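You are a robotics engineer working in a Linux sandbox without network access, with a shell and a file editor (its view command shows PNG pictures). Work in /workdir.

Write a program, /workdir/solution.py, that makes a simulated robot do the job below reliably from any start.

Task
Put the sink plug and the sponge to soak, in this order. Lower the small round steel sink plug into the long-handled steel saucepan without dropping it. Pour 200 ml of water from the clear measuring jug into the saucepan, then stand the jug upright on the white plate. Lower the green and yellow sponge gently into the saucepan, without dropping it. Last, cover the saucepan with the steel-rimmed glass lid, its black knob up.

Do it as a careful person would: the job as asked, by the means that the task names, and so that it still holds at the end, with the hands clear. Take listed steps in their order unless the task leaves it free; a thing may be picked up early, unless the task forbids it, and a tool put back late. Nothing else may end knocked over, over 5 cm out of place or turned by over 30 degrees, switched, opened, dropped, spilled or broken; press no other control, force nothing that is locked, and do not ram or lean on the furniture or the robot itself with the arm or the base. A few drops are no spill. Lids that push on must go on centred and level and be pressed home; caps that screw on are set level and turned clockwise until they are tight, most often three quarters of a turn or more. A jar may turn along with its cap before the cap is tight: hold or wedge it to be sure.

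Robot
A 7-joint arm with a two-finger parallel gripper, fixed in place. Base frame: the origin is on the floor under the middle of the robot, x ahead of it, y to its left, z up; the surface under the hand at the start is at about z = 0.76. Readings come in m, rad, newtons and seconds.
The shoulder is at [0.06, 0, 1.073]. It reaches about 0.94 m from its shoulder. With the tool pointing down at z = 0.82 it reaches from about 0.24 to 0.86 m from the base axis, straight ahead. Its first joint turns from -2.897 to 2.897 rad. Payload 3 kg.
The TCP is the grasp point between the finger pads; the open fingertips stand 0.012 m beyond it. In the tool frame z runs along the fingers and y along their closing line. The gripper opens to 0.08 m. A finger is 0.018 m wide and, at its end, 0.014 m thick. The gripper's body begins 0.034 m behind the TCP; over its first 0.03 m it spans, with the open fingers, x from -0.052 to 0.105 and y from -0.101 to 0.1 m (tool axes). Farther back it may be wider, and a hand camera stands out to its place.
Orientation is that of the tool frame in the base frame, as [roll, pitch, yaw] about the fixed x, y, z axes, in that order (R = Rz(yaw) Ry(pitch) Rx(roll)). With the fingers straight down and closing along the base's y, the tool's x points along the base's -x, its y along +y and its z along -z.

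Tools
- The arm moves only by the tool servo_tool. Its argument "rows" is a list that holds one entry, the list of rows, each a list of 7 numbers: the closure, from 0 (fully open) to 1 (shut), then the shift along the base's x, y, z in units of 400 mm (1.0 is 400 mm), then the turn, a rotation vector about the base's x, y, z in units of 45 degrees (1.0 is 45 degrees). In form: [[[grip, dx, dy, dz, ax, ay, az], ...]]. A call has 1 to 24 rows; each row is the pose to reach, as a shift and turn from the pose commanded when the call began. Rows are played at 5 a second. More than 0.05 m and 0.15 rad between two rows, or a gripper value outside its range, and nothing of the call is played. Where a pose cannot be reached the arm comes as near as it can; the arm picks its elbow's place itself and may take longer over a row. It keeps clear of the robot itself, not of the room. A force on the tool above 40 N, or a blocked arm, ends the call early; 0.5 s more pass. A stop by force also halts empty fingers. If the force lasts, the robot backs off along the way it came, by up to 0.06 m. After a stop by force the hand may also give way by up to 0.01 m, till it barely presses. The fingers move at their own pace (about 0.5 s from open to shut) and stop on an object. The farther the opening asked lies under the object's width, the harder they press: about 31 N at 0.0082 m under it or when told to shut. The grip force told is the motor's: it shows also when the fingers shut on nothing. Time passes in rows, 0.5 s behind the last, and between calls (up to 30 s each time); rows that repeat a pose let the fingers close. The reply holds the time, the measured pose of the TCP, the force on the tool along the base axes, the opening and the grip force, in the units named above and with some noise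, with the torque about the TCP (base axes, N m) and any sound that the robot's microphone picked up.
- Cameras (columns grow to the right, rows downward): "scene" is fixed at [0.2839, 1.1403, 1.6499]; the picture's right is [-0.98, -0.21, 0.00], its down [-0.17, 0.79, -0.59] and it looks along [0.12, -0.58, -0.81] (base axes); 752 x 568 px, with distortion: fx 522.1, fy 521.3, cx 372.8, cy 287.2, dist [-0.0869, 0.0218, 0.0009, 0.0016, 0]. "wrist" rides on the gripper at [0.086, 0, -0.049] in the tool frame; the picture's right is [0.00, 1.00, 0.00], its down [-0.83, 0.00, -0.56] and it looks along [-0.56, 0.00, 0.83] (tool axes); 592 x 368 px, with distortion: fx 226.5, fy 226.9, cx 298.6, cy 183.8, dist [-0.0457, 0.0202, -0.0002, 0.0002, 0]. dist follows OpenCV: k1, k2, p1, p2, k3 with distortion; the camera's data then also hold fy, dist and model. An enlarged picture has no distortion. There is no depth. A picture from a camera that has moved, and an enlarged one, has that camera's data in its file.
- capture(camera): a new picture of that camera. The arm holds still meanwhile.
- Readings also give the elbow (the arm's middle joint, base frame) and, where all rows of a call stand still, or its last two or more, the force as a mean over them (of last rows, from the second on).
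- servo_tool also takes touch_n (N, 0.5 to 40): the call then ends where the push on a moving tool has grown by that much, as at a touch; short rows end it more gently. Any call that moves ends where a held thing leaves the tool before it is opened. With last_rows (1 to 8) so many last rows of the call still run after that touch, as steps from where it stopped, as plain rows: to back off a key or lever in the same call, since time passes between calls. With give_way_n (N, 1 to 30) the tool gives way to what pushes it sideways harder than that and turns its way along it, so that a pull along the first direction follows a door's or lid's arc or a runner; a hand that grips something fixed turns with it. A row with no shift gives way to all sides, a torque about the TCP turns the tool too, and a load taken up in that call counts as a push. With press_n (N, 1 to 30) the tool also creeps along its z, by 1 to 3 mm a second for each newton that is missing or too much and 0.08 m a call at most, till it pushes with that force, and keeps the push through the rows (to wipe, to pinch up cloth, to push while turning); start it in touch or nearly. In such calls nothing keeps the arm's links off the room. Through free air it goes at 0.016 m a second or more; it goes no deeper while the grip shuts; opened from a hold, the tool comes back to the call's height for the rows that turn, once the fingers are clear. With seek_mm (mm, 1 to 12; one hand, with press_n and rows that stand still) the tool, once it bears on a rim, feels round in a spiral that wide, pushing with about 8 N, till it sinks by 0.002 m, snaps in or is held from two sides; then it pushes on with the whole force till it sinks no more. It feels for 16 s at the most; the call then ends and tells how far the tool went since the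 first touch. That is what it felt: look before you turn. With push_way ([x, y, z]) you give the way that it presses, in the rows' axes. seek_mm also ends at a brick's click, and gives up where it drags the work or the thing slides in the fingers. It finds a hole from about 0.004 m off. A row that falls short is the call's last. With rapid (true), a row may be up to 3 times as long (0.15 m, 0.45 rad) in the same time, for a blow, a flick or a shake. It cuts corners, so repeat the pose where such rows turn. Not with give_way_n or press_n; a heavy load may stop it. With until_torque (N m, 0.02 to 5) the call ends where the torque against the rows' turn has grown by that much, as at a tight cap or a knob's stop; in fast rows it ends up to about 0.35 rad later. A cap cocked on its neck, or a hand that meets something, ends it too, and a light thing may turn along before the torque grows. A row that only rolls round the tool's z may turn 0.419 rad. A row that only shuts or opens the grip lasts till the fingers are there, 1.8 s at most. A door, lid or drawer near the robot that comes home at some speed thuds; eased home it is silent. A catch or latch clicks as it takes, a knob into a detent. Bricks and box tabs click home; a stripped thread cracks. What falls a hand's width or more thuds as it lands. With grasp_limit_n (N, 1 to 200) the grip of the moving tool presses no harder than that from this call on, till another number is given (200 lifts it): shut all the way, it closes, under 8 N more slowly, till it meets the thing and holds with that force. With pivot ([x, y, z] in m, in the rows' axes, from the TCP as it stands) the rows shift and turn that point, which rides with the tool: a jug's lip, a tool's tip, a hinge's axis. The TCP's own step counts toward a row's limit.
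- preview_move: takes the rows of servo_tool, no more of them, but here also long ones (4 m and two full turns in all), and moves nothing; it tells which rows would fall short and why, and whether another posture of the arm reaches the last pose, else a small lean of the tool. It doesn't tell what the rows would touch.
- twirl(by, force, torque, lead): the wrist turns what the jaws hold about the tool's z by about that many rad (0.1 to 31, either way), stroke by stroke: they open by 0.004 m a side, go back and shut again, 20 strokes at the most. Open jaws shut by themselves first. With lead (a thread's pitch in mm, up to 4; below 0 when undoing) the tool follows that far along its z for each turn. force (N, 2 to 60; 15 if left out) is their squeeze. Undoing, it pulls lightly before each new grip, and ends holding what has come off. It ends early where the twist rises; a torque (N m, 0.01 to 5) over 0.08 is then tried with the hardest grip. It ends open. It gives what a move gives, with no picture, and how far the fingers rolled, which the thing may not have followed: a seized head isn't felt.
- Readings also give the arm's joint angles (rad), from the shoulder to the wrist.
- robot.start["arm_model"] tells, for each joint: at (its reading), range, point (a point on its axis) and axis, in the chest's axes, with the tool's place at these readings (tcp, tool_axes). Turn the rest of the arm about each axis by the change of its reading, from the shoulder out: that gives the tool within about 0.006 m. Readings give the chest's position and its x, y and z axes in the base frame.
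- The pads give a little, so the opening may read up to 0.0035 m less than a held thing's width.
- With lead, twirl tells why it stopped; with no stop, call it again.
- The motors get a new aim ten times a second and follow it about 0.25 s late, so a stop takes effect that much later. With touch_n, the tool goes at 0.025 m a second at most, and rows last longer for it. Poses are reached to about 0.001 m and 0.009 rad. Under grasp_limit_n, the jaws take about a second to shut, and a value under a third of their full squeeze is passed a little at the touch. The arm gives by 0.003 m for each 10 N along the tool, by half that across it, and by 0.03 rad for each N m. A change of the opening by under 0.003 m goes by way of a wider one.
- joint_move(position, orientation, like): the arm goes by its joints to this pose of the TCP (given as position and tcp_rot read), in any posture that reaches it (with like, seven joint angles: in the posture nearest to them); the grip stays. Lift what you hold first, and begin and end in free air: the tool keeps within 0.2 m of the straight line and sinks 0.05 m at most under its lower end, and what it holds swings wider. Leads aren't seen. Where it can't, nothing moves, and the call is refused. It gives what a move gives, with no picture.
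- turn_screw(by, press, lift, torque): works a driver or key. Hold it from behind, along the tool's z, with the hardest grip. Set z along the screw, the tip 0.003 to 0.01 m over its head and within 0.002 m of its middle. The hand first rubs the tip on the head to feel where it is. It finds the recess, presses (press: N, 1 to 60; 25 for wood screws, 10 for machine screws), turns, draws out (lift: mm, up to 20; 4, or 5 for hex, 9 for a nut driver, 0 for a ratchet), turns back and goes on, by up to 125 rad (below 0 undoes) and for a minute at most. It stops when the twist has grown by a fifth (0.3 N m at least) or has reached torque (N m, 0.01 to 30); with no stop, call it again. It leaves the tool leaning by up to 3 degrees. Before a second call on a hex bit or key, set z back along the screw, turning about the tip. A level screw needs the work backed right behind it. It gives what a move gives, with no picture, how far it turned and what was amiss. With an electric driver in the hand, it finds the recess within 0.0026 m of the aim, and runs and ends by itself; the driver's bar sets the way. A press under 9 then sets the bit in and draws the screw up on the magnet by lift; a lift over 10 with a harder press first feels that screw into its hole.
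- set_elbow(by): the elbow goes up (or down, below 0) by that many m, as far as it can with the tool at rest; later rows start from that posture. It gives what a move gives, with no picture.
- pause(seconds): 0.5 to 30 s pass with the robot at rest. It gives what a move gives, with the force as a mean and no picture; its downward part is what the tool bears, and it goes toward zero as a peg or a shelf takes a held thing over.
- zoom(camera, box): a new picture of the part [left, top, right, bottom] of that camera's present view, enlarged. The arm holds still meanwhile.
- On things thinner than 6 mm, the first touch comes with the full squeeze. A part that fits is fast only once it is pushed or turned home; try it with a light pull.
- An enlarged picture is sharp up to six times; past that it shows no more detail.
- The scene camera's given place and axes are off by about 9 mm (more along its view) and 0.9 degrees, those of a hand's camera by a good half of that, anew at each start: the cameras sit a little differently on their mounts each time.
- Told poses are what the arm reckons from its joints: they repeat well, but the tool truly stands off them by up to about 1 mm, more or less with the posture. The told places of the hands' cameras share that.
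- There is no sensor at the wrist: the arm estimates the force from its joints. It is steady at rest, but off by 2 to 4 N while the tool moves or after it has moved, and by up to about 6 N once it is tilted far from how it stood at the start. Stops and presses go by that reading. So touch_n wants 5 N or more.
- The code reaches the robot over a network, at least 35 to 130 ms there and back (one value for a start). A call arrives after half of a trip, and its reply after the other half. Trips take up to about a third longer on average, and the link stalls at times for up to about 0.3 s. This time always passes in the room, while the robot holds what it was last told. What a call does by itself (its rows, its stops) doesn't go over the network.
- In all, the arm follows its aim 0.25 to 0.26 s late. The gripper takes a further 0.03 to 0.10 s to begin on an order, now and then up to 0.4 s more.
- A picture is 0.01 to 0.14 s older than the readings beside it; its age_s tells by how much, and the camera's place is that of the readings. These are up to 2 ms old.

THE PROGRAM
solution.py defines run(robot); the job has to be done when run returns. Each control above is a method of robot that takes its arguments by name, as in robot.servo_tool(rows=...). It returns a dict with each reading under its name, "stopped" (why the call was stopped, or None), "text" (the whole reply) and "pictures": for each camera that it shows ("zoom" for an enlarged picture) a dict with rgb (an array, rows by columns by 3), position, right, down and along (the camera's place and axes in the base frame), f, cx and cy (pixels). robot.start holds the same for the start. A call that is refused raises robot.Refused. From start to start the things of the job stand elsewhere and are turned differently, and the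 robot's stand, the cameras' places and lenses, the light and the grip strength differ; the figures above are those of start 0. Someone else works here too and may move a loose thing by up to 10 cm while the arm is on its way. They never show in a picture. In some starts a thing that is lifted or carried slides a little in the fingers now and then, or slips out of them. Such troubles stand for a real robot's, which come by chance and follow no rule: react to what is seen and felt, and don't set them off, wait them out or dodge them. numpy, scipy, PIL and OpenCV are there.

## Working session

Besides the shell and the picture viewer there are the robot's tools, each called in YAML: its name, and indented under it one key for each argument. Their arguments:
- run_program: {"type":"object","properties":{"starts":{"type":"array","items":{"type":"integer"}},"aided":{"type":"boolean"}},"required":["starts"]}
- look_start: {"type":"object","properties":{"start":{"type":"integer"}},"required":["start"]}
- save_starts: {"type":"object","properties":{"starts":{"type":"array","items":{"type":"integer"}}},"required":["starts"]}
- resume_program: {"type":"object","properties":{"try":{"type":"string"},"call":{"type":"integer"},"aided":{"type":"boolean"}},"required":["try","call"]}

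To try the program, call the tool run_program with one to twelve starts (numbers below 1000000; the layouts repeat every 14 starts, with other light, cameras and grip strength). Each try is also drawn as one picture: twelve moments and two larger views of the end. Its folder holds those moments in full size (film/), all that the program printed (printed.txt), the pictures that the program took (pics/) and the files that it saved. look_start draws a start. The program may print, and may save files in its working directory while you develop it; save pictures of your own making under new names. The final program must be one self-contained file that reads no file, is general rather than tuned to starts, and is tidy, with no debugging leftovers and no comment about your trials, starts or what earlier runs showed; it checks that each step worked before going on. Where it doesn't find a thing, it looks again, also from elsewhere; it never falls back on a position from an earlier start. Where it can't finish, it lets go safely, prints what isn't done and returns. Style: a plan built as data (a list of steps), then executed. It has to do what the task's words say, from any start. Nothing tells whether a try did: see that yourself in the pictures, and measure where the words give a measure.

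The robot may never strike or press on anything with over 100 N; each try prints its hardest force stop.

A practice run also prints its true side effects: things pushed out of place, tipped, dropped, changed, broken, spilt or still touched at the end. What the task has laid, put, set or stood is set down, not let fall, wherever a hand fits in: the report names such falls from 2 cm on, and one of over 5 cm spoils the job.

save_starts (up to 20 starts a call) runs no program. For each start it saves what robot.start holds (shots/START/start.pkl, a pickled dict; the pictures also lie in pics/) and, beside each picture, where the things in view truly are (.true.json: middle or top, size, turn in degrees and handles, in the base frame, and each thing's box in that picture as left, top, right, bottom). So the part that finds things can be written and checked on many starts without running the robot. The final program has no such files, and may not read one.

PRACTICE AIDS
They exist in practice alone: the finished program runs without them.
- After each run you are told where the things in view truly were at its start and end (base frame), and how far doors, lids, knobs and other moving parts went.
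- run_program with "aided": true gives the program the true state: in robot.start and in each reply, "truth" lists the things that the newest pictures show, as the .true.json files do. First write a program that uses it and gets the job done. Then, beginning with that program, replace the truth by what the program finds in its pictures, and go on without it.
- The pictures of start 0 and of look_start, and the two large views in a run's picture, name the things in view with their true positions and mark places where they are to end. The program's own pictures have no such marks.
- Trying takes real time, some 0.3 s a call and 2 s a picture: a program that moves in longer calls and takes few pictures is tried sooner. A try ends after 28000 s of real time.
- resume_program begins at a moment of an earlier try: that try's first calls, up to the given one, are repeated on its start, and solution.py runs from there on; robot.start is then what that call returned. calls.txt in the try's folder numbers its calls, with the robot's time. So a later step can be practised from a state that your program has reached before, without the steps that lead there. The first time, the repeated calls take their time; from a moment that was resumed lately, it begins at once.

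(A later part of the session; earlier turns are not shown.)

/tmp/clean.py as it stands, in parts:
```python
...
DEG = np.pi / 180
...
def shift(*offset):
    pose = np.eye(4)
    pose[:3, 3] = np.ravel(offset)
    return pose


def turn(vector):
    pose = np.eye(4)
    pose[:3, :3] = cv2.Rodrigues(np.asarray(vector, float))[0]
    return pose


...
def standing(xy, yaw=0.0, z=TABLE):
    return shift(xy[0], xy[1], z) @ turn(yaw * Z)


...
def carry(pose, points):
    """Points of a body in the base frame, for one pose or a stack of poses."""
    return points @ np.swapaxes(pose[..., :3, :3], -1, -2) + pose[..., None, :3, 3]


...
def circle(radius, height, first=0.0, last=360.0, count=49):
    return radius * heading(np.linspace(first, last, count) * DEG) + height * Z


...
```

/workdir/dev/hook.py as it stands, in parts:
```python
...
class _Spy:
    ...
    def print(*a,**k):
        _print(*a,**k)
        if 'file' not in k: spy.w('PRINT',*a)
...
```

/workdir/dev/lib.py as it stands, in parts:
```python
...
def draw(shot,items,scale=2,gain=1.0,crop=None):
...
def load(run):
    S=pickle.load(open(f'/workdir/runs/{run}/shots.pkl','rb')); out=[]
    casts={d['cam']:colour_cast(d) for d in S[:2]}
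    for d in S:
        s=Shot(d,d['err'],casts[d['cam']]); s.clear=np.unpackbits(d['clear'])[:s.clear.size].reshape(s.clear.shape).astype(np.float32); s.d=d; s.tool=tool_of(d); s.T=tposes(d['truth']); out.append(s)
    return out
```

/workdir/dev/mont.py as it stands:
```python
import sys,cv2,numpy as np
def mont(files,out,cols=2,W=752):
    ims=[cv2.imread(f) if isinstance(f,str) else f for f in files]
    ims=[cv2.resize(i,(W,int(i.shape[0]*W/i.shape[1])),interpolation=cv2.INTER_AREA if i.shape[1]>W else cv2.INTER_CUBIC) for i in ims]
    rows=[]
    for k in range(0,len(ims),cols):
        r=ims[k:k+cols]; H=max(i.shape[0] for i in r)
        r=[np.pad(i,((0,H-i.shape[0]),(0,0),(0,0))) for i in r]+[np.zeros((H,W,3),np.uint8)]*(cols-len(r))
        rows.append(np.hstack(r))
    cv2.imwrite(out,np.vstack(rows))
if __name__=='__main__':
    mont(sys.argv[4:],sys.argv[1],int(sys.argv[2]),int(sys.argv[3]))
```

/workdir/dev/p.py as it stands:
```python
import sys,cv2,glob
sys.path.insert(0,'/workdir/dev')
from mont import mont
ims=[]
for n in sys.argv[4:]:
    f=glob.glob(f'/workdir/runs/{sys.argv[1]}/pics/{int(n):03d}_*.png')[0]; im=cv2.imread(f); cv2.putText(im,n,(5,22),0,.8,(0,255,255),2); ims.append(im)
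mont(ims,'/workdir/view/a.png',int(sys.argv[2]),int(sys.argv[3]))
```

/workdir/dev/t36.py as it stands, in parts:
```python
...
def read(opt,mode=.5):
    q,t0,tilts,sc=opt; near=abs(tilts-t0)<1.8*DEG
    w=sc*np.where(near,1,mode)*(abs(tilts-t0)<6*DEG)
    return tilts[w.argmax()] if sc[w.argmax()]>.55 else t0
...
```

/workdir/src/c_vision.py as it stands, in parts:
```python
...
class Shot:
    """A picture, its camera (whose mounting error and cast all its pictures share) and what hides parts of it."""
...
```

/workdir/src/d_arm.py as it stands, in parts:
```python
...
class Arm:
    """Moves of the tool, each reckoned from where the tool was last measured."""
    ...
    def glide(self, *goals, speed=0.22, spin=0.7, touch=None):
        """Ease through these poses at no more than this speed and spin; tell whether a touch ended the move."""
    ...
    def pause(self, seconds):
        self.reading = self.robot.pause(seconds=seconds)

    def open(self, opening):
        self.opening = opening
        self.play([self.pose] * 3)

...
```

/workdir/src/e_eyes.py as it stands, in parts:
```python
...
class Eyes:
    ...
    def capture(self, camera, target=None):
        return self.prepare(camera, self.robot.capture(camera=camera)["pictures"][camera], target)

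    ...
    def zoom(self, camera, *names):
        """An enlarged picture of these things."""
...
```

run_program:
  starts: [3045,3046,3047,3048,3049,3050,3051]

```text
start 3045: the program ran to its end; ended at 217 s after 130 calls; force stops 0; side effects: none; picture: runs/051_start3045/film.png
truly, at the start (base frame, m): plug middle [0.384, 0.385, 0.773], turned 173.0 degrees; saucepan middle [0.483, 0.55, 0.809], turned 0.0 degrees; measuring jug middle [0.225, 0.57, 0.832], turned 0.0 degrees; side plate middle [0.222, 0.777, 0.77], turned 178.0 degrees; sponge middle [0.252, 0.37, 0.776]; saucepan lid middle [0.599, 0.348, 0.789], turned -96.0 degrees; storage jar lid middle [0.055, 0.565, 0.894], turned 12.0 degrees; storage jar middle [0.055, 0.565, 0.829], turned 12.0 degrees; spoon middle [-0.055, 0.585, 0.769], turned 94.0 degrees
truly, at the end (base frame, m): saucepan middle [0.483, 0.55, 0.809], turned 0.0 degrees; measuring jug middle [0.233, 0.767, 0.839], turned -40.0 degrees; side plate middle [0.222, 0.777, 0.77], turned 177.0 degrees; sponge middle [0.398, 0.543, 0.797]; saucepan lid middle [0.4, 0.55, 0.875], turned -66.0 degrees; storage jar lid middle [0.055, 0.565, 0.894], turned 12.0 degrees; big grinder jar middle [0.577, 0.8, 0.833], turned 0.0 degrees; storage jar middle [0.055, 0.565, 0.829], turned 12.0 degrees
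truly, parts that move: dial turns from 0 (shut) to 355 (open) degrees: 0 at the start, 0 to 0 on the way, 0 at the end
The jug holds about 303 ml.
Poured about 200 ml.
All steps are done.

start 3046: the program ran to its end; ended at 202 s after 124 calls; force stops 0; side effects: none; picture: runs/051_start3046/film.png
truly, at the start (base frame, m): plug middle [0.348, -0.471, 0.773], turned 23.0 degrees; saucepan middle [0.6, -0.433, 0.809], turned -90.0 degrees; measuring jug middle [0.62, -0.175, 0.832], turned -90.0 degrees; side plate middle [0.811, -0.235, 0.77], turned 92.0 degrees; sponge middle [0.314, -0.225, 0.776]; saucepan lid middle [0.352, -0.754, 0.789], turned 4.0 degrees
truly, at the end (base frame, m): plug middle [0.56, -0.329, 0.778], turned 44.0 degrees; saucepan middle [0.6, -0.433, 0.809], turned -90.0 degrees; measuring jug middle [0.801, -0.247, 0.839], turned -131.0 degrees; side plate middle [0.811, -0.235, 0.77], turned 92.0 degrees; sponge middle [0.592, -0.352, 0.797]; saucepan lid middle [0.6, -0.351, 0.875], turned 42.0 degrees; storage jar lid middle [0.615, -0.005, 0.894], turned -78.0 degrees; big grinder jar middle [0.85, -0.527, 0.833], turned -90.0 degrees; storage jar middle [0.615, -0.005, 0.829], turned -78.0 degrees
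truly, parts that move: dial turns from 0 (shut) to 355 (open) degrees: 0 at the start, 0 to 0 on the way, 0 at the end; mixer speed dial turns from 0 (shut) to 120 (open) degrees: 0 at the start, 0 to 0 on the way, 0 at the end; mixer pulse button slides from 0 (shut) to 4 (open) mm: -0 at the start, -0 to -0 on the way, -0 at the end
The jug holds about 298 ml.
Poured about 201 ml.
All steps are done.

start 3047: the program ran to its end; ended at 209 s after 125 calls; force stops 0; side effects: spilled 16 ml or g; something was spilt; picture: runs/051_start3047/film.png
truly, at the start (base frame, m): plug middle [0.546, -0.065, 0.773], turned -149.0 degrees; saucepan middle [0.801, 0.048, 0.809], turned -45.0 degrees; measuring jug middle [0.632, 0.244, 0.832], turned -45.0 degrees; side plate middle [0.783, 0.359, 0.77], turned -41.0 degrees; sponge middle [0.433, 0.071, 0.776]; saucepan lid middle [0.815, -0.276, 0.789], turned -41.0 degrees; storage jar lid middle [0.509, 0.361, 0.894], turned -33.0 degrees; storage jar middle [0.509, 0.361, 0.829], turned -33.0 degrees
truly, at the end (base frame, m): saucepan middle [0.802, 0.048, 0.809], turned -45.0 degrees; measuring jug middle [0.781, 0.343, 0.839], turned -100.0 degrees; side plate middle [0.783, 0.359, 0.77], turned -41.0 degrees; sponge middle [0.734, 0.103, 0.799]; saucepan lid middle [0.744, 0.108, 0.875], turned -16.0 degrees; storage jar lid middle [0.509, 0.361, 0.894], turned -33.0 degrees; big grinder jar middle [1.044, 0.158, 0.833], turned -45.0 degrees; storage jar middle [0.509, 0.361, 0.829], turned -33.0 degrees
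truly, parts that move: dial turns from 0 (shut) to 355 (open) degrees: 0 at the start, 0 to 0 on the way, 0 at the end; mixer speed dial turns from 0 (shut) to 120 (open) degrees: 0 at the start, 0 to 0 on the way, 0 at the end; mixer pulse button slides from 0 (shut) to 4 (open) mm: -0 at the start, -0 to -0 on the way, -0 at the end
The jug holds about 299 ml.
Poured about 197 ml.
All steps are done.

start 3048: the program ran to its end; ended at 201 s after 125 calls; force stops 0; side effects: none; picture: runs/051_start3048/film.png
truly, at the start (base frame, m): plug middle [0.523, -0.018, 0.773], turned -67.0 degrees; saucepan middle [0.731, 0.118, 0.809], turned -45.0 degrees; measuring jug middle [0.51, 0.289, 0.832], turned -125.0 degrees; side plate middle [0.702, 0.47, 0.77], turned -137.0 degrees; sponge middle [0.293, 0.228, 0.776]; saucepan lid middle [0.845, -0.26, 0.789], turned 135.0 degrees
truly, at the end (base frame, m): saucepan middle [0.731, 0.118, 0.809], turned -45.0 degrees; measuring jug middle [0.699, 0.457, 0.839], turned -100.0 degrees; side plate middle [0.702, 0.47, 0.77], turned -137.0 degrees; sponge middle [0.664, 0.18, 0.797]; saucepan lid middle [0.671, 0.177, 0.875], turned 169.0 degrees; storage jar lid middle [0.438, 0.431, 0.894], turned -33.0 degrees; big grinder jar middle [0.973, 0.229, 0.833], turned -45.0 degrees; storage jar middle [0.438, 0.431, 0.829], turned -33.0 degrees
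truly, parts that move: kitchen scale tare button slides from 0 (shut) to 2 (open) mm: -0 at the start, -0 to -0 on the way, -0 at the end; dial turns from 0 (shut) to 355 (open) degrees: 0 at the start, 0 to 0 on the way, 0 at the end; small grinder jar beater turns from 0 (shut) to 360 (open) degrees: -0 at the start, -0 to -0 on the way, -0 at the end; mixer speed dial turns from 0 (shut) to 120 (open) degrees: 0 at the start, 0 to 0 on the way, 0 at the end; mixer pulse button slides from 0 (shut) to 4 (open) mm: -0 at the start, -0 to -0 on the way, -0 at the end
The jug holds about 294 ml.
Poured about 198 ml.
All steps are done.

start 3049: the program ran to its end; ended at 209 s after 129 calls; force stops 0; side effects: none; picture: runs/051_start3049/film.png
truly, at the start (base frame, m): plug middle [0.412, 0.291, 0.773], turned -8.0 degrees; saucepan middle [0.483, 0.55, 0.809], turned 0.0 degrees; measuring jug middle [0.225, 0.57, 0.832], turned 0.0 degrees; side plate middle [0.25, 0.79, 0.77], turned 0.0 degrees; sponge middle [0.076, 0.395, 0.776]; saucepan lid middle [0.821, 0.361, 0.789], turned -80.0 degrees; storage jar lid middle [0.055, 0.565, 0.894], turned 12.0 degrees; storage jar middle [0.055, 0.565, 0.829], turned 12.0 degrees; spoon middle [-0.055, 0.585, 0.769], turned 94.0 degrees; teaspoon middle [-0.12, 0.575, 0.767], turned 87.0 degrees; almond bowl middle [0.03, 0.765, 0.783], turned 0.0 degrees; cashew bowl middle [-0.09, 0.725, 0.78], turned 0.0 degrees; kitchen scale tare button middle [-0.245, 0.534, 0.779], slid to -0.0 (shut 0.0, open 0.002)
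truly, at the end (base frame, m): saucepan middle [0.483, 0.55, 0.809], turned 0.0 degrees; measuring jug middle [0.259, 0.779, 0.839], turned -48.0 degrees; side plate middle [0.25, 0.79, 0.77], turned 0.0 degrees; sponge middle [0.4, 0.543, 0.797]; saucepan lid middle [0.401, 0.55, 0.875], turned -50.0 degrees; storage jar lid middle [0.055, 0.565, 0.894], turned 12.0 degrees; big grinder jar middle [0.577, 0.8, 0.833], turned 0.0 degrees; storage jar middle [0.055, 0.565, 0.829], turned 12.0 degrees
truly, parts that move: kitchen scale tare button slides from 0 (shut) to 2 (open) mm: -0 at the start, -0 to -0 on the way, -0 at the end; dial turns from 0 (shut) to 355 (open) degrees: 0 at the start, 0 to 0 on the way, 0 at the end; mixer speed dial turns from 0 (shut) to 120 (open) degrees: 0 at the start, 0 to 0 on the way, 0 at the end; mixer pulse button slides from 0 (shut) to 4 (open) mm: -0 at the start, -0 to -0 on the way, -0 at the end
The jug holds about 303 ml.
Poured about 201 ml.
All steps are done.

start 3050: the program ran to its end; ended at 212 s after 126 calls; force stops 0; side effects: none; picture: runs/051_start3050/film.png
truly, at the start (base frame, m): plug middle [0.307, 0.496, 0.773], turned 111.0 degrees; saucepan middle [0.433, 0.65, 0.809], turned 0.0 degrees; measuring jug middle [0.175, 0.67, 0.832], turned 0.0 degrees; side plate middle [0.2, 0.89, 0.77], turned 0.0 degrees; sponge middle [-0.009, 0.403, 0.776]; saucepan lid middle [0.752, 0.411, 0.789], turned 90.0 degrees
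truly, at the end (base frame, m): plug middle [0.329, 0.61, 0.778], turned -168.0 degrees; saucepan middle [0.433, 0.65, 0.809], turned 0.0 degrees; measuring jug middle [0.203, 0.875, 0.839], turned -81.0 degrees; side plate middle [0.2, 0.89, 0.77], turned 0.0 degrees; sponge middle [0.35, 0.641, 0.797]; saucepan lid middle [0.35, 0.65, 0.875], turned 130.0 degrees; storage jar lid middle [0.005, 0.665, 0.894], turned 12.0 degrees; big grinder jar middle [0.527, 0.9, 0.833], turned 0.0 degrees; storage jar middle [0.005, 0.665, 0.829], turned 12.0 degrees
truly, parts that move: kitchen scale tare button slides from 0 (shut) to 2 (open) mm: -0 at the start, -0 to -0 on the way, -0 at the end; dial turns from 0 (shut) to 355 (open) degrees: 0 at the start, 0 to 0 on the way, 0 at the end; mixer speed dial turns from 0 (shut) to 120 (open) degrees: 0 at the start, 0 to 0 on the way, 0 at the end; mixer pulse button slides from 0 (shut) to 4 (open) mm: -0 at the start, -0 to -0 on the way, -0 at the end
The jug holds about 296 ml.
Poured about 198 ml.
All steps are done.

start 3051: the program ran to its end; ended at 204 s after 130 calls; force stops 0; side effects: none; picture: runs/051_start3051/film.png
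truly, at the start (base frame, m): plug middle [0.457, 0.34, 0.773], turned -138.0 degrees; saucepan middle [0.533, 0.6, 0.809], turned 0.0 degrees; measuring jug middle [0.275, 0.62, 0.832], turned 0.0 degrees; side plate middle [0.317, 0.823, 0.77], turned -106.0 degrees; sponge middle [0.256, 0.427, 0.776]; saucepan lid middle [0.692, 0.386, 0.789], turned 15.0 degrees; storage jar lid middle [0.105, 0.615, 0.894], turned 12.0 degrees; storage jar middle [0.105, 0.615, 0.829], turned 12.0 degrees
truly, at the end (base frame, m): saucepan middle [0.533, 0.6, 0.809], turned 0.0 degrees; measuring jug middle [0.317, 0.809, 0.839], turned -90.0 degrees; side plate middle [0.317, 0.823, 0.77], turned -106.0 degrees; sponge middle [0.45, 0.594, 0.797]; saucepan lid middle [0.449, 0.6, 0.876], turned 44.0 degrees; storage jar lid middle [0.105, 0.615, 0.894], turned 12.0 degrees; big grinder jar middle [0.627, 0.85, 0.833], turned 0.0 degrees; storage jar middle [0.105, 0.615, 0.829], turned 12.0 degrees
truly, parts that move: dial turns from 0 (shut) to 355 (open) degrees: 0 at the start, 0 to 0 on the way, 0 at the end; mixer speed dial turns from 0 (shut) to 120 (open) degrees: 0 at the start, 0 to 0 on the way, 0 at the end
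The jug holds about 300 ml.
Poured about 203 ml.
All steps are done.
```

View /workdir/runs/050_start3041/film.png

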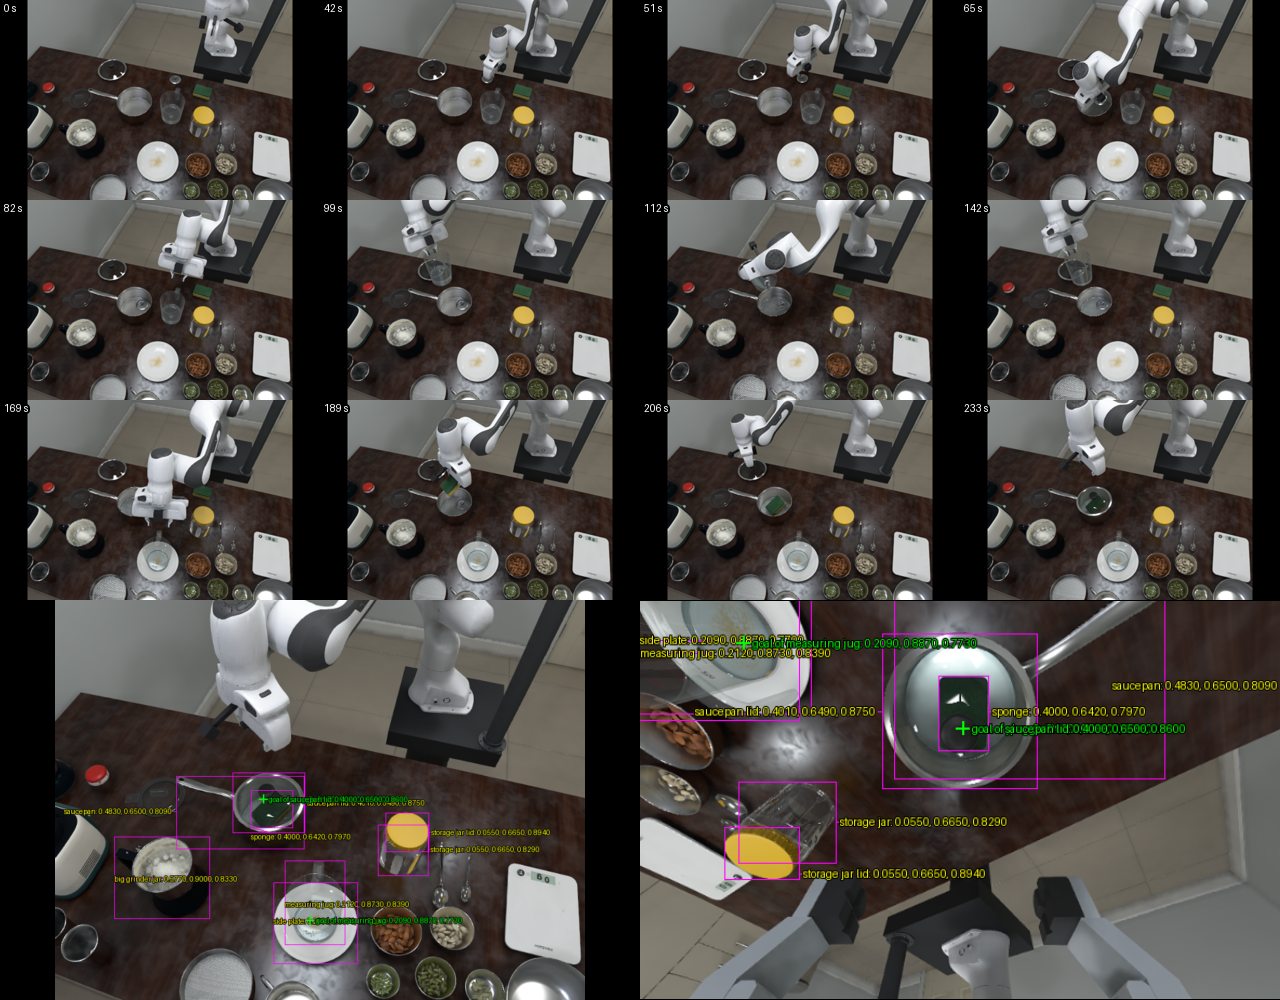

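```bash
cd /workdir && ls runs/051_start3047 runs/051_start3047/film | tr '\n' ' '; ls runs/051_start3047/pics | grep png | tr '\n' ' '; echo; paste <(cut -c1-40 runs/051_start3047/calls.txt | grep -v "capture\|zoom") <(cut -c1-40 runs/046_start3019/calls.txt| grep -v "capture\|zoom") | column -t | head -70; cat dev/res.py
```

```text
runs/051_start3047: calls.txt film film.png pics printed.txt solution.py  runs/051_start3047/film: 00_0s.png 01_40s.png 02_51s.png 03_67s.png 04_77s.png 05_90s.png 06_110s.png 07_131s.png 08_147s.png 09_180s.png 10_195s.png 11_209s.png 000_scene.png 000_wrist.png 002_wrist.png 005_wrist.png 007_wrist.png 010_wrist.png 011_scene.png 013_wrist.png 014_scene.png 021_wrist.png 022_scene.png 024_wrist.png 025_scene.png 031_zoom.png 034_wrist.png 035_scene.png 036_zoom.png 038_wrist.png 039_scene.png 041_wrist.png 042_scene.png 047_zoom.png 048_zoom.png 051_wrist.png 052_scene.png 054_zoom.png 055_zoom.png 056_wrist.png 058_scene.png 062_zoom.png 063_zoom.png 064_zoom.png 068_zoom.png 069_zoom.png 070_zoom.png 073_zoom.png 074_zoom.png 076_zoom.png 082_zoom.png 083_zoom.png 086_wrist.png 087_scene.png 089_wrist.png 090_scene.png 097_zoom.png 099_wrist.png 100_scene.png 102_wrist.png 103_scene.png 110_wrist.png 111_scene.png 113_wrist.png 114_scene.png 118_zoom.png 121_wrist.png 122_scene.png 124_wrist.png 125_scene.png 131_wrist.png 132_scene.png 133_zoom.png 134_zoom.png 136_wrist.png 137_scene.png 142_zoom.png 


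# ======== resume shim
del PLAN[1:-2]
NEEDED=('saucepan','lid'); PLAN[0]=PLAN[0]._replace(wanted=NEEDED); ATTEMPTS=3
_run2=run
def run(robot):
    st=robot.start
    st.setdefault('arm_model',{'at': [0.18675, -0.65904, 0.00593, 2.61014, 0.00384, 1.18944, 0.19007], 'range': [[-2.86234, 2.86234], [-1.72788, 1.72788], [-2.86234, 2.86234], [0.10472, 3.03687], [-2.86234, 2.86234], [-0.57596, 3.12414], [-3.64774, 2.07694]], 'point': [[0.06, 0.0, 0.0], [0.06, 0.0, 0.0], [-0.1302, -0.0359, 0.2498], [-0.0662, -0.0233, 0.3003], [0.314, 0.0501, 0.2344], [0.314, 0.0501, 0.2344], [0.4005, 0.0667, 0.1275]], 'axis': [[0.0, 0.0, 1.0], [-0.1857, 0.9826, 0.0], [-0.6018, -0.1137, 0.7905], [-0.1903, 0.9817, -0.0036], [0.9119, 0.1754, -0.3712], [-0.1889, 0.982, -0.0001], [0.001, 0.0001, -1.0]], 'slides': [False, False, False, False, False, False, False], 'tcp': [0.4006, 0.0667, 0.0275], 'tool_axes': [[-1.0, 0.0, -0.001], [0.0, 1.0, 0.0001], [0.001, 0.0001, -1.0]]})
    st['pictures']={c:robot.capture(camera=c)['pictures'][c] for c in CAMERAS}
    _run2(robot)bash: column: command not found
```

View /workdir/runs/051_start3047/film.png

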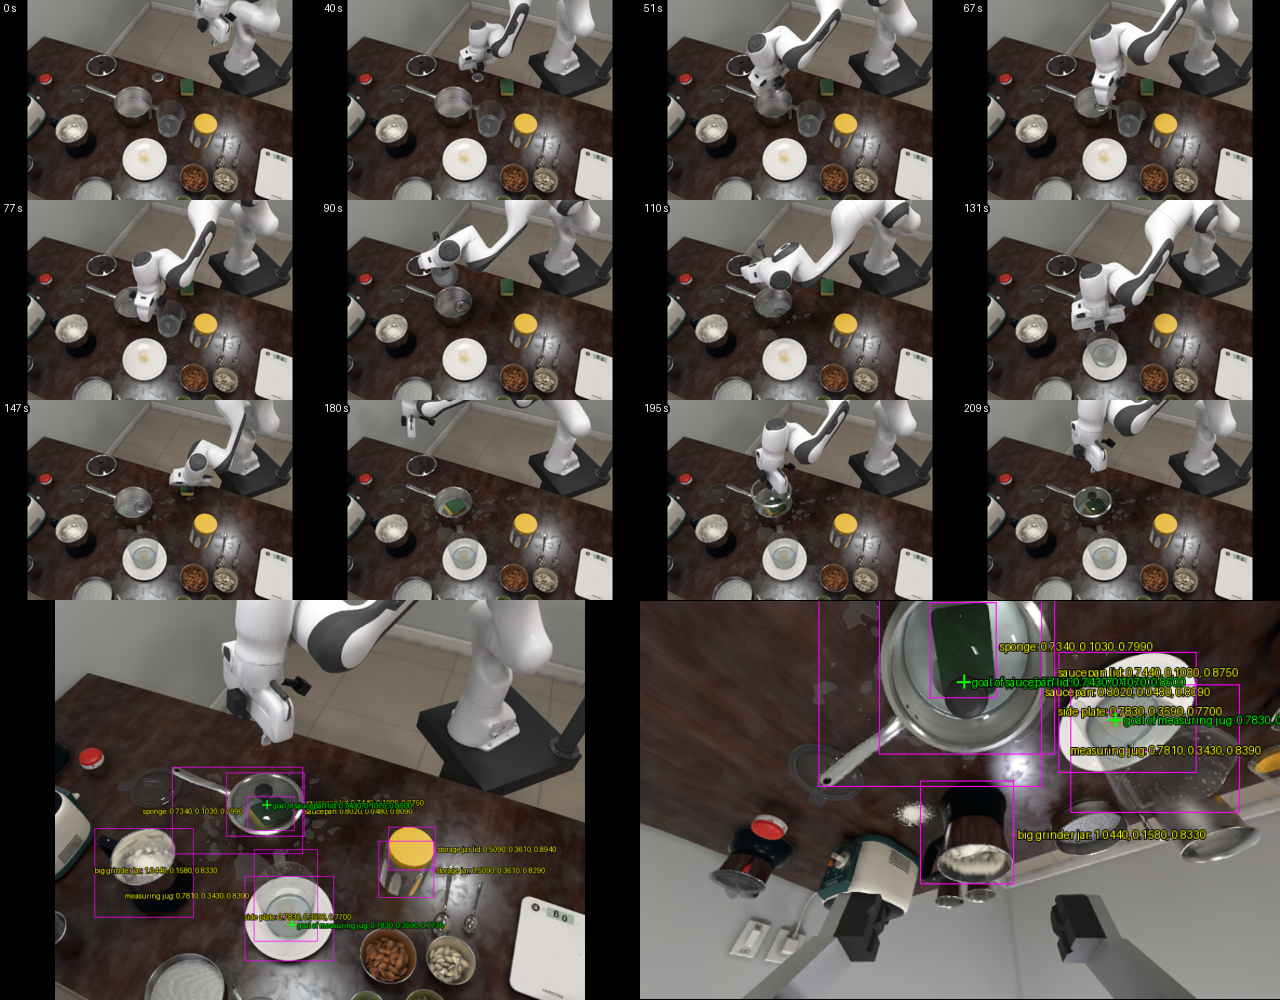

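```bash
cd /workdir && sed -n 40,66p runs/051_start3047/calls.txt | tr '\n' ';'; rm -f view/a.png; python dev/p.py 051_start3047 3 520 55 63 69 54 62 68
```

```text
40 79.8 s zoom;41 79.9 s zoom;42 84.6 s servo_tool;43 84.7 s capture;44 84.8 s capture;45 89.5 s servo_tool;46 89.6 s zoom;47 89.7 s zoom;48 90.2 s capture;49 90.3 s capture;50 94.5 s servo_tool;51 98.1 s pause;52 98.2 s zoom;53 98.3 s zoom;54 98.8 s zoom;55 100.5 s servo_tool;56 104.0 s pause;57 104.2 s zoom;58 104.3 s zoom;59 104.8 s zoom;60 105.8 s servo_tool;61 109.4 s pause;62 109.5 s zoom;63 109.6 s zoom;64 110.0 s zoom;65 113.2 s servo_tool;66 116.4 s servo_tool;
```

View /workdir/view/a.png

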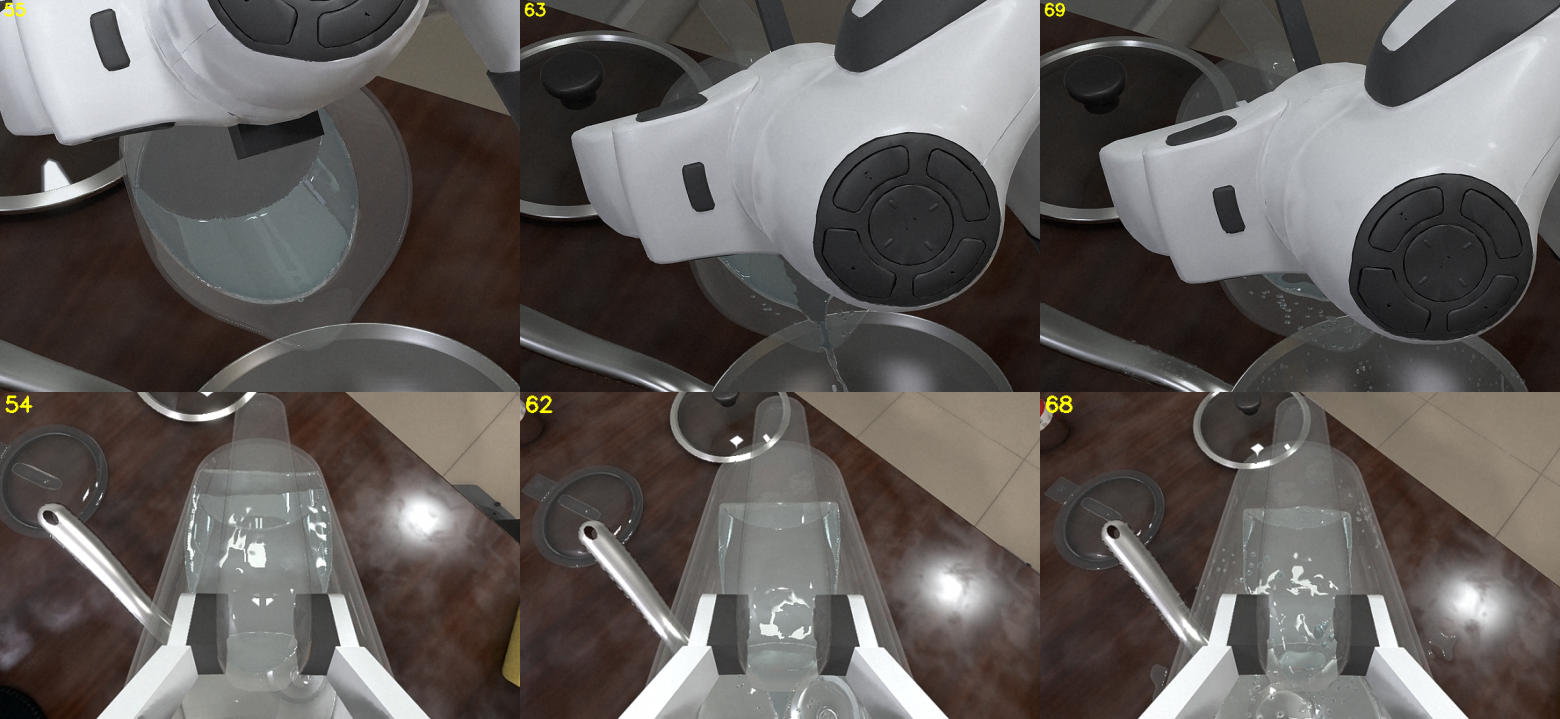

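```bash
cd /workdir/dev && cat > t68.py <<'EOF'
from lib import *
def pic(n):
    f=glob.glob(f'/workdir/runs/051_start3047/pics/{n:03d}_*.json')[0]
    d={k:np.array(v) if isinstance(v,list) else v for k,v in json.load(open(f)).items()}; d['rgb']=cv2.imread(f[:-4]+'png')[...,::-1].copy(); return d
pan=standing((0.7423,0.1067),-45*DEG); ims=[]
for n in (31,58,62,68,73,87,100,110):
    s=Shot(pic(n),np.zeros(6),np.ones(3)); 
    im=draw(s,[carry(pan,circle(.09,z,count=5)) for z in (0,.09)],4 if n in (58,87,100) else 1,gain=1.2,crop=1.3) if n not in (62,68,73) else s.picture['rgb'][-200:,200:-200,::-1].copy()
    im=cv2.resize(im,(400,int(400*im.shape[0]/im.shape[1]))); cv2.putText(im,str(n),(5,22),0,.8,(0,255,255),2); ims.append(im)
mont(ims,'/workdir/view/a.png',4,400)
EOF
rm -f ../view/a.png; python t68.py; grep -l "spil" ../runs/*/* 2>/dev/null | head
```

```text
../runs/002_start8/shots.pkl
../runs/003_start8/shots.pkl
../runs/004_start0/shots.pkl
../runs/005_start1/shots.pkl
../runs/005_start12/shots.pkl
../runs/005_start14/shots.pkl
../runs/005_start3/shots.pkl
../runs/005_start4/shots.pkl
../runs/005_start7/shots.pkl
../runs/006_start3/shots.pkl
```

View /workdir/view/a.png

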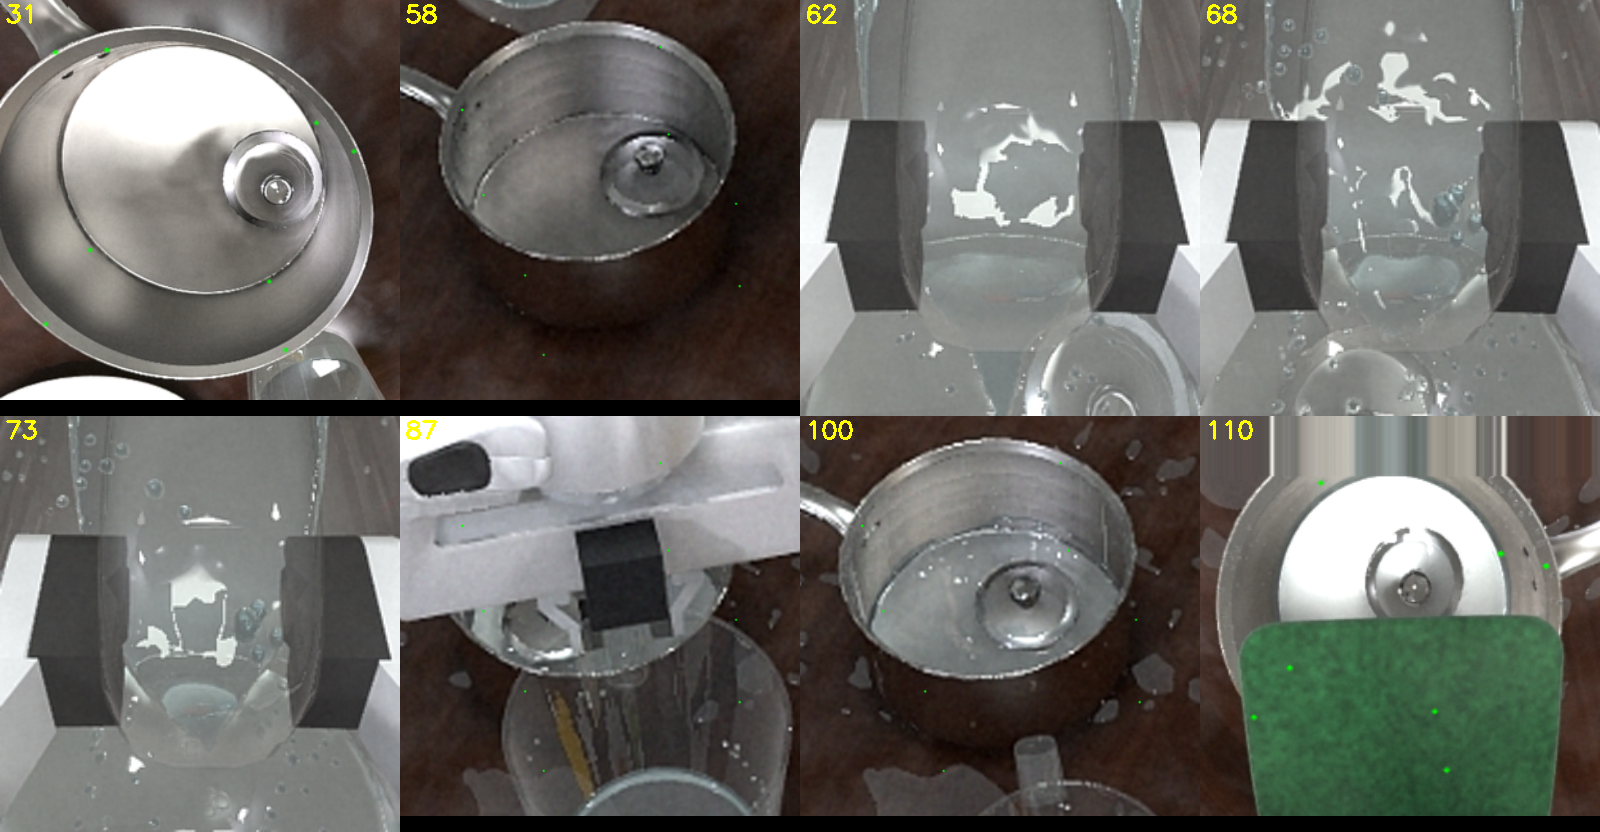

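```bash
cd /workdir && n=0; for f in runs/0[1-4]*/log.txt; do grep -q "STEP lower the plug" $f && grep -q "STEP stand the jug" $f || continue; n=$((n+1)); awk -v f=$f '/STEP/{s=$2" "$3" "$4} /STEP pour/{on=1} on&&/MOVED plug/{print f, s, $0}' $f; done | cut -c1-190 | tail -30; grep -l "STEP stand the jug" $(grep -l "STEP lower the plug" runs/0[1-4]*/log.txt) | wc -l
cat > solution.py <<'EOF'
import numpy as np
def run(robot):
    for i in range(14):
        r=robot.capture(camera='scene')
        print(r['t'],[(t['centre'],t.get('tilt')) for t in r.get('truth') or [] if t['name'] in ('plug','saucepan')])
        if i>3 or i%2: robot.pause(seconds=0.5)
EOF
```

```text
63
```

resume_program:
  try: "051_start3047"
  call: 55
  aided: true

```text
start 3047: the program crashed; ended at 101 s after 1 calls; force stops 0; side effects: measuring jug tipped; spilled 6 ml or g; measuring jug is still touched; something was spilt; picture: runs/052_start3047/film.png
truly, at the start (base frame, m): plug middle [0.546, -0.065, 0.773], turned -149.0 degrees; saucepan middle [0.801, 0.048, 0.809], turned -45.0 degrees; measuring jug middle [0.632, 0.244, 0.832], turned -45.0 degrees; side plate middle [0.783, 0.359, 0.77], turned -41.0 degrees; sponge middle [0.433, 0.071, 0.776]; saucepan lid middle [0.815, -0.276, 0.789], turned -41.0 degrees; storage jar lid middle [0.509, 0.361, 0.894], turned -33.0 degrees; storage jar middle [0.509, 0.361, 0.829], turned -33.0 degrees
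truly, at the end (base frame, m): plug middle [0.703, 0.09, 0.781], turned -126.0 degrees; saucepan middle [0.801, 0.048, 0.809], turned -45.0 degrees; measuring jug middle [0.743, -0.023, 0.946], turned -90.0 degrees; side plate middle [0.783, 0.359, 0.77], turned -41.0 degrees; sponge middle [0.433, 0.071, 0.776]; saucepan lid middle [0.815, -0.276, 0.789], turned -41.0 degrees; big grinder jar lid middle [1.002, -0.123, 0.78], turned -25.0 degrees; big grinder jar middle [1.044, 0.158, 0.833], turned -45.0 degrees; storage jar lid middle [0.509, 0.361, 0.894], turned -33.0 degrees
Traceback (most recent call last):
  File "solution.py", line 5, in run
    print(r['t'],[(t['centre'],t.get('tilt')) for t in r.get('truth') or [] if t['name'] in ('plug','saucepan')])
          ~^^^^^
KeyError: 't'
```

```bash
cd /workdir && cat > solution.py <<'EOF'
import numpy as np
def run(robot):
    p=robot.capture(camera='scene')['pictures']['scene']
    d=np.array([0.7423,0.1067,0.80])-p['position']; u=p['cx']+p['f']*(d@p['right'])/(d@p['along']); v=p['cy']+p['f']*(d@p['down'])/(d@p['along'])-12
    for i in range(12):
        r=robot.zoom(camera='scene',box=[int(u-65),int(v-55),int(u+65),int(v+55)])
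        print(i,[(np.round(t['centre'],4).tolist(),t.get('tilt'),t.get('yaw')) for t in r.get('truth') or [] if t['name'] in ('plug',)])
        if i>3: robot.pause(seconds=0.5)
EOF
```

```text
(no output)
```

resume_program:
  try: "051_start3047"
  call: 55
  aided: true

```text
start 3047: the program ran to its end; ended at 111 s after 21 calls; force stops 0; side effects: measuring jug tipped; spilled 6 ml or g; measuring jug is still touched; something was spilt; picture: runs/053_start3047/film.png
truly, at the start (base frame, m): plug middle [0.546, -0.065, 0.773], turned -149.0 degrees; saucepan middle [0.801, 0.048, 0.809], turned -45.0 degrees; measuring jug middle [0.632, 0.244, 0.832], turned -45.0 degrees; side plate middle [0.783, 0.359, 0.77], turned -41.0 degrees; sponge middle [0.433, 0.071, 0.776]; saucepan lid middle [0.815, -0.276, 0.789], turned -41.0 degrees; storage jar lid middle [0.509, 0.361, 0.894], turned -33.0 degrees; storage jar middle [0.509, 0.361, 0.829], turned -33.0 degrees
truly, at the end (base frame, m): plug middle [0.717, 0.117, 0.781], turned 5.0 degrees; saucepan middle [0.802, 0.047, 0.809], turned -45.0 degrees; measuring jug middle [0.743, -0.023, 0.946], turned -90.0 degrees; side plate middle [0.783, 0.359, 0.77], turned -41.0 degrees; sponge middle [0.433, 0.071, 0.776]; saucepan lid middle [0.815, -0.276, 0.789], turned -41.0 degrees; big grinder jar lid middle [1.002, -0.123, 0.78], turned -25.0 degrees; big grinder jar middle [1.044, 0.158, 0.833], turned -45.0 degrees; storage jar lid middle [0.509, 0.361, 0.894], turned -33.0 degrees
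0 [([0.702, 0.088, 0.78], 2, -130.0)]
1 [([0.7, 0.087, 0.782], 3, -130.0)]
2 [([0.704, 0.099, 0.792], 17, -136.0)]
3 [([0.705, 0.088, 0.782], 5, -135.0)]
4 [([0.703, 0.084, 0.781], 1, -163.0)]
5 [([0.729, 0.086, 0.78], 1, -129.0)]
6 [([0.781, 0.097, 0.785], 11, -98.0)]
7 [([0.751, 0.093, 0.791], 19, -125.0)]
8 [([0.747, 0.11, 0.781], 5, -118.0)]
9 [([0.736, 0.123, 0.78], 2, -77.0)]
10 [([0.718, 0.118, 0.781], 4, -48.0)]
11 [([0.723, 0.137, 0.783], 0, -64.0)]
```

resume_program:
  try: "051_start3047"
  call: 54
  aided: true

```text
start 3047: the program ran to its end; ended at 109 s after 21 calls; force stops 0; side effects: measuring jug tipped; measuring jug is still touched; picture: runs/054_start3047/film.png
truly, at the start (base frame, m): plug middle [0.546, -0.065, 0.773], turned -149.0 degrees; saucepan middle [0.801, 0.048, 0.809], turned -45.0 degrees; measuring jug middle [0.632, 0.244, 0.832], turned -45.0 degrees; side plate middle [0.783, 0.359, 0.77], turned -41.0 degrees; sponge middle [0.433, 0.071, 0.776]; saucepan lid middle [0.815, -0.276, 0.789], turned -41.0 degrees; storage jar lid middle [0.509, 0.361, 0.894], turned -33.0 degrees; storage jar middle [0.509, 0.361, 0.829], turned -33.0 degrees
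truly, at the end (base frame, m): plug middle [0.7, 0.089, 0.778], turned -124.0 degrees; saucepan middle [0.801, 0.048, 0.809], turned -45.0 degrees; measuring jug middle [0.743, -0.026, 0.942], turned -92.0 degrees; side plate middle [0.783, 0.359, 0.77], turned -41.0 degrees; sponge middle [0.433, 0.071, 0.776]; saucepan lid middle [0.815, -0.276, 0.789], turned -41.0 degrees; big grinder jar lid middle [1.002, -0.123, 0.78], turned -25.0 degrees; big grinder jar middle [1.044, 0.158, 0.833], turned -45.0 degrees; storage jar lid middle [0.509, 0.361, 0.894], turned -33.0 degrees
0 [([0.7, 0.089, 0.778], 0, -124.0)]
1 [([0.7, 0.089, 0.778], 0, -124.0)]
2 [([0.7, 0.089, 0.778], 0, -124.0)]
3 [([0.7, 0.089, 0.778], 0, -124.0)]
4 [([0.7, 0.089, 0.778], 0, -124.0)]
5 [([0.7, 0.089, 0.778], 0, -124.0)]
6 [([0.7, 0.089, 0.778], 0, -124.0)]
7 [([0.7, 0.089, 0.778], 0, -124.0)]
8 [([0.7, 0.089, 0.778], 0, -124.0)]
9 [([0.7, 0.089, 0.778], 0, -124.0)]
10 [([0.7, 0.089, 0.778], 0, -124.0)]
11 [([0.7, 0.089, 0.778], 0, -124.0)]
```

```bash
cd /workdir && cat > dev/hop.py <<'EOF'


def run(robot):
    robot.start.setdefault('arm_model',MODEL); arm=Arm(robot); arm.opening=0.0
    lip=np.array([0.742,0.074,0.888]); start=arm.pose
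    def look(tag):
        r=robot.capture(camera='scene'); print(tag,[(np.round(t['centre'],4).tolist(),t.get('tilt')) for t in r.get('truth') or [] if t['name'] in ('plug',)])
    if ASIDE: arm.glide(shift(ASIDE*X)@start,speed=0.03)
    arm.glide(shift(lip+ASIDE*X)@turn(-BY*DEG*X)@shift(-lip)@start,speed=0.13,spin=0.12); look('tip')
    arm.pause(1.5); look('pause')
EOF
python - <<'EOF'
import re
s=open('/workdir/dev/res.py').read(); m=s[s.index("{'at'"):s.index("]]})")+3]; open('/workdir/dev/model.py','w').write('\nMODEL='+m+'\n')
EOF
(cat src/*.py dev/model.py dev/hop.py; echo "ASIDE,BY=0,2.8") > solution.py
```

```text
(no output)
```

resume_program:
  try: "051_start3047"
  call: 54
  aided: true

```text
start 3047: the program ran to its end; ended at 103 s after 4 calls; force stops 0; side effects: measuring jug tipped; measuring jug is still touched; picture: runs/055_start3047/film.png
truly, at the start (base frame, m): plug middle [0.546, -0.065, 0.773], turned -149.0 degrees; saucepan middle [0.801, 0.048, 0.809], turned -45.0 degrees; measuring jug middle [0.632, 0.244, 0.832], turned -45.0 degrees; side plate middle [0.783, 0.359, 0.77], turned -41.0 degrees; sponge middle [0.433, 0.071, 0.776]; saucepan lid middle [0.815, -0.276, 0.789], turned -41.0 degrees; storage jar lid middle [0.509, 0.361, 0.894], turned -33.0 degrees; storage jar middle [0.509, 0.361, 0.829], turned -33.0 degrees
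truly, at the end (base frame, m): plug middle [0.7, 0.089, 0.778], turned -124.0 degrees; saucepan middle [0.801, 0.048, 0.809], turned -45.0 degrees; measuring jug middle [0.744, -0.023, 0.948], turned -91.0 degrees; side plate middle [0.783, 0.359, 0.77], turned -41.0 degrees; sponge middle [0.433, 0.071, 0.776]; saucepan lid middle [0.815, -0.276, 0.789], turned -41.0 degrees; big grinder jar lid middle [1.002, -0.123, 0.78], turned -25.0 degrees; big grinder jar middle [1.044, 0.158, 0.833], turned -45.0 degrees; storage jar lid middle [0.509, 0.361, 0.894], turned -33.0 degrees
tip [([0.7, 0.089, 0.778], 0)]
pause [([0.7, 0.089, 0.778], 0)]
```

```bash
cd /workdir && (cat src/*.py dev/model.py dev/hop.py; echo "ASIDE,BY=-0.006,6") > solution.py
```

```text
(no output)
```

resume_program:
  try: "051_start3047"
  call: 54
  aided: true

```text
start 3047: the program ran to its end; ended at 105 s after 5 calls; force stops 0; side effects: measuring jug tipped; measuring jug is still touched; picture: runs/056_start3047/film.png
truly, at the start (base frame, m): plug middle [0.546, -0.065, 0.773], turned -149.0 degrees; saucepan middle [0.801, 0.048, 0.809], turned -45.0 degrees; measuring jug middle [0.632, 0.244, 0.832], turned -45.0 degrees; side plate middle [0.783, 0.359, 0.77], turned -41.0 degrees; sponge middle [0.433, 0.071, 0.776]; saucepan lid middle [0.815, -0.276, 0.789], turned -41.0 degrees; storage jar lid middle [0.509, 0.361, 0.894], turned -33.0 degrees; storage jar middle [0.509, 0.361, 0.829], turned -33.0 degrees
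truly, at the end (base frame, m): plug middle [0.7, 0.089, 0.778], turned -124.0 degrees; saucepan middle [0.801, 0.048, 0.809], turned -45.0 degrees; measuring jug middle [0.737, -0.02, 0.953], turned -93.0 degrees; side plate middle [0.783, 0.359, 0.77], turned -41.0 degrees; sponge middle [0.433, 0.071, 0.776]; saucepan lid middle [0.815, -0.276, 0.789], turned -41.0 degrees; big grinder jar lid middle [1.002, -0.123, 0.78], turned -25.0 degrees; big grinder jar middle [1.044, 0.158, 0.833], turned -45.0 degrees; storage jar lid middle [0.509, 0.361, 0.894], turned -33.0 degrees
tip [([0.7, 0.089, 0.778], 0)]
pause [([0.7, 0.089, 0.778], 0)]
```

```bash
cd /workdir && (cat src/*.py dev/model.py dev/hop.py; echo "ASIDE,BY=0,7") > solution.py
```

```text
(no output)
```

resume_program:
  try: "051_start3047"
  call: 54
  aided: true

```text
start 3047: the program ran to its end; ended at 104 s after 4 calls; force stops 0; side effects: measuring jug tipped; measuring jug is still touched; picture: runs/057_start3047/film.png
truly, at the start (base frame, m): plug middle [0.546, -0.065, 0.773], turned -149.0 degrees; saucepan middle [0.801, 0.048, 0.809], turned -45.0 degrees; measuring jug middle [0.632, 0.244, 0.832], turned -45.0 degrees; side plate middle [0.783, 0.359, 0.77], turned -41.0 degrees; sponge middle [0.433, 0.071, 0.776]; saucepan lid middle [0.815, -0.276, 0.789], turned -41.0 degrees; storage jar lid middle [0.509, 0.361, 0.894], turned -33.0 degrees; storage jar middle [0.509, 0.361, 0.829], turned -33.0 degrees
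truly, at the end (base frame, m): plug middle [0.7, 0.089, 0.778], turned -124.0 degrees; saucepan middle [0.801, 0.048, 0.809], turned -45.0 degrees; measuring jug middle [0.744, -0.019, 0.954], turned -93.0 degrees; side plate middle [0.783, 0.359, 0.77], turned -41.0 degrees; sponge middle [0.433, 0.071, 0.776]; saucepan lid middle [0.815, -0.276, 0.789], turned -41.0 degrees; big grinder jar lid middle [1.002, -0.123, 0.78], turned -25.0 degrees; big grinder jar middle [1.044, 0.158, 0.833], turned -45.0 degrees; storage jar lid middle [0.509, 0.361, 0.894], turned -33.0 degrees
tip [([0.7, 0.089, 0.778], 0)]
pause [([0.7, 0.089, 0.778], 0)]
```

```bash
cd /workdir && (cat src/*.py dev/model.py dev/hop.py; echo "ASIDE,BY=-0.013,8") > solution.py
```

```text
(no output)
```

resume_program:
  try: "051_start3047"
  call: 54
  aided: true

```text
start 3047: the program ran to its end; ended at 105 s after 5 calls; force stops 0; side effects: measuring jug tipped; measuring jug is still touched; picture: runs/058_start3047/film.png
truly, at the start (base frame, m): plug middle [0.546, -0.065, 0.773], turned -149.0 degrees; saucepan middle [0.801, 0.048, 0.809], turned -45.0 degrees; measuring jug middle [0.632, 0.244, 0.832], turned -45.0 degrees; side plate middle [0.783, 0.359, 0.77], turned -41.0 degrees; sponge middle [0.433, 0.071, 0.776]; saucepan lid middle [0.815, -0.276, 0.789], turned -41.0 degrees; storage jar lid middle [0.509, 0.361, 0.894], turned -33.0 degrees; storage jar middle [0.509, 0.361, 0.829], turned -33.0 degrees
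truly, at the end (base frame, m): plug middle [0.7, 0.089, 0.778], turned -124.0 degrees; saucepan middle [0.801, 0.048, 0.809], turned -45.0 degrees; measuring jug middle [0.73, -0.017, 0.956], turned -93.0 degrees; side plate middle [0.783, 0.359, 0.77], turned -41.0 degrees; sponge middle [0.433, 0.071, 0.776]; saucepan lid middle [0.815, -0.276, 0.789], turned -41.0 degrees; big grinder jar lid middle [1.002, -0.123, 0.78], turned -25.0 degrees; big grinder jar middle [1.044, 0.158, 0.833], turned -45.0 degrees; storage jar lid middle [0.509, 0.361, 0.894], turned -33.0 degrees; storage jar middle [0.509, 0.361, 0.829], turned -33.0 degrees
tip [([0.7, 0.089, 0.778], 0)]
pause [([0.7, 0.089, 0.778], 0)]
```

```bash
cd /workdir && (cat src/*.py dev/model.py dev/hop.py; echo "ASIDE,BY=-0.03,8") > solution.py
```

```text
(no output)
```

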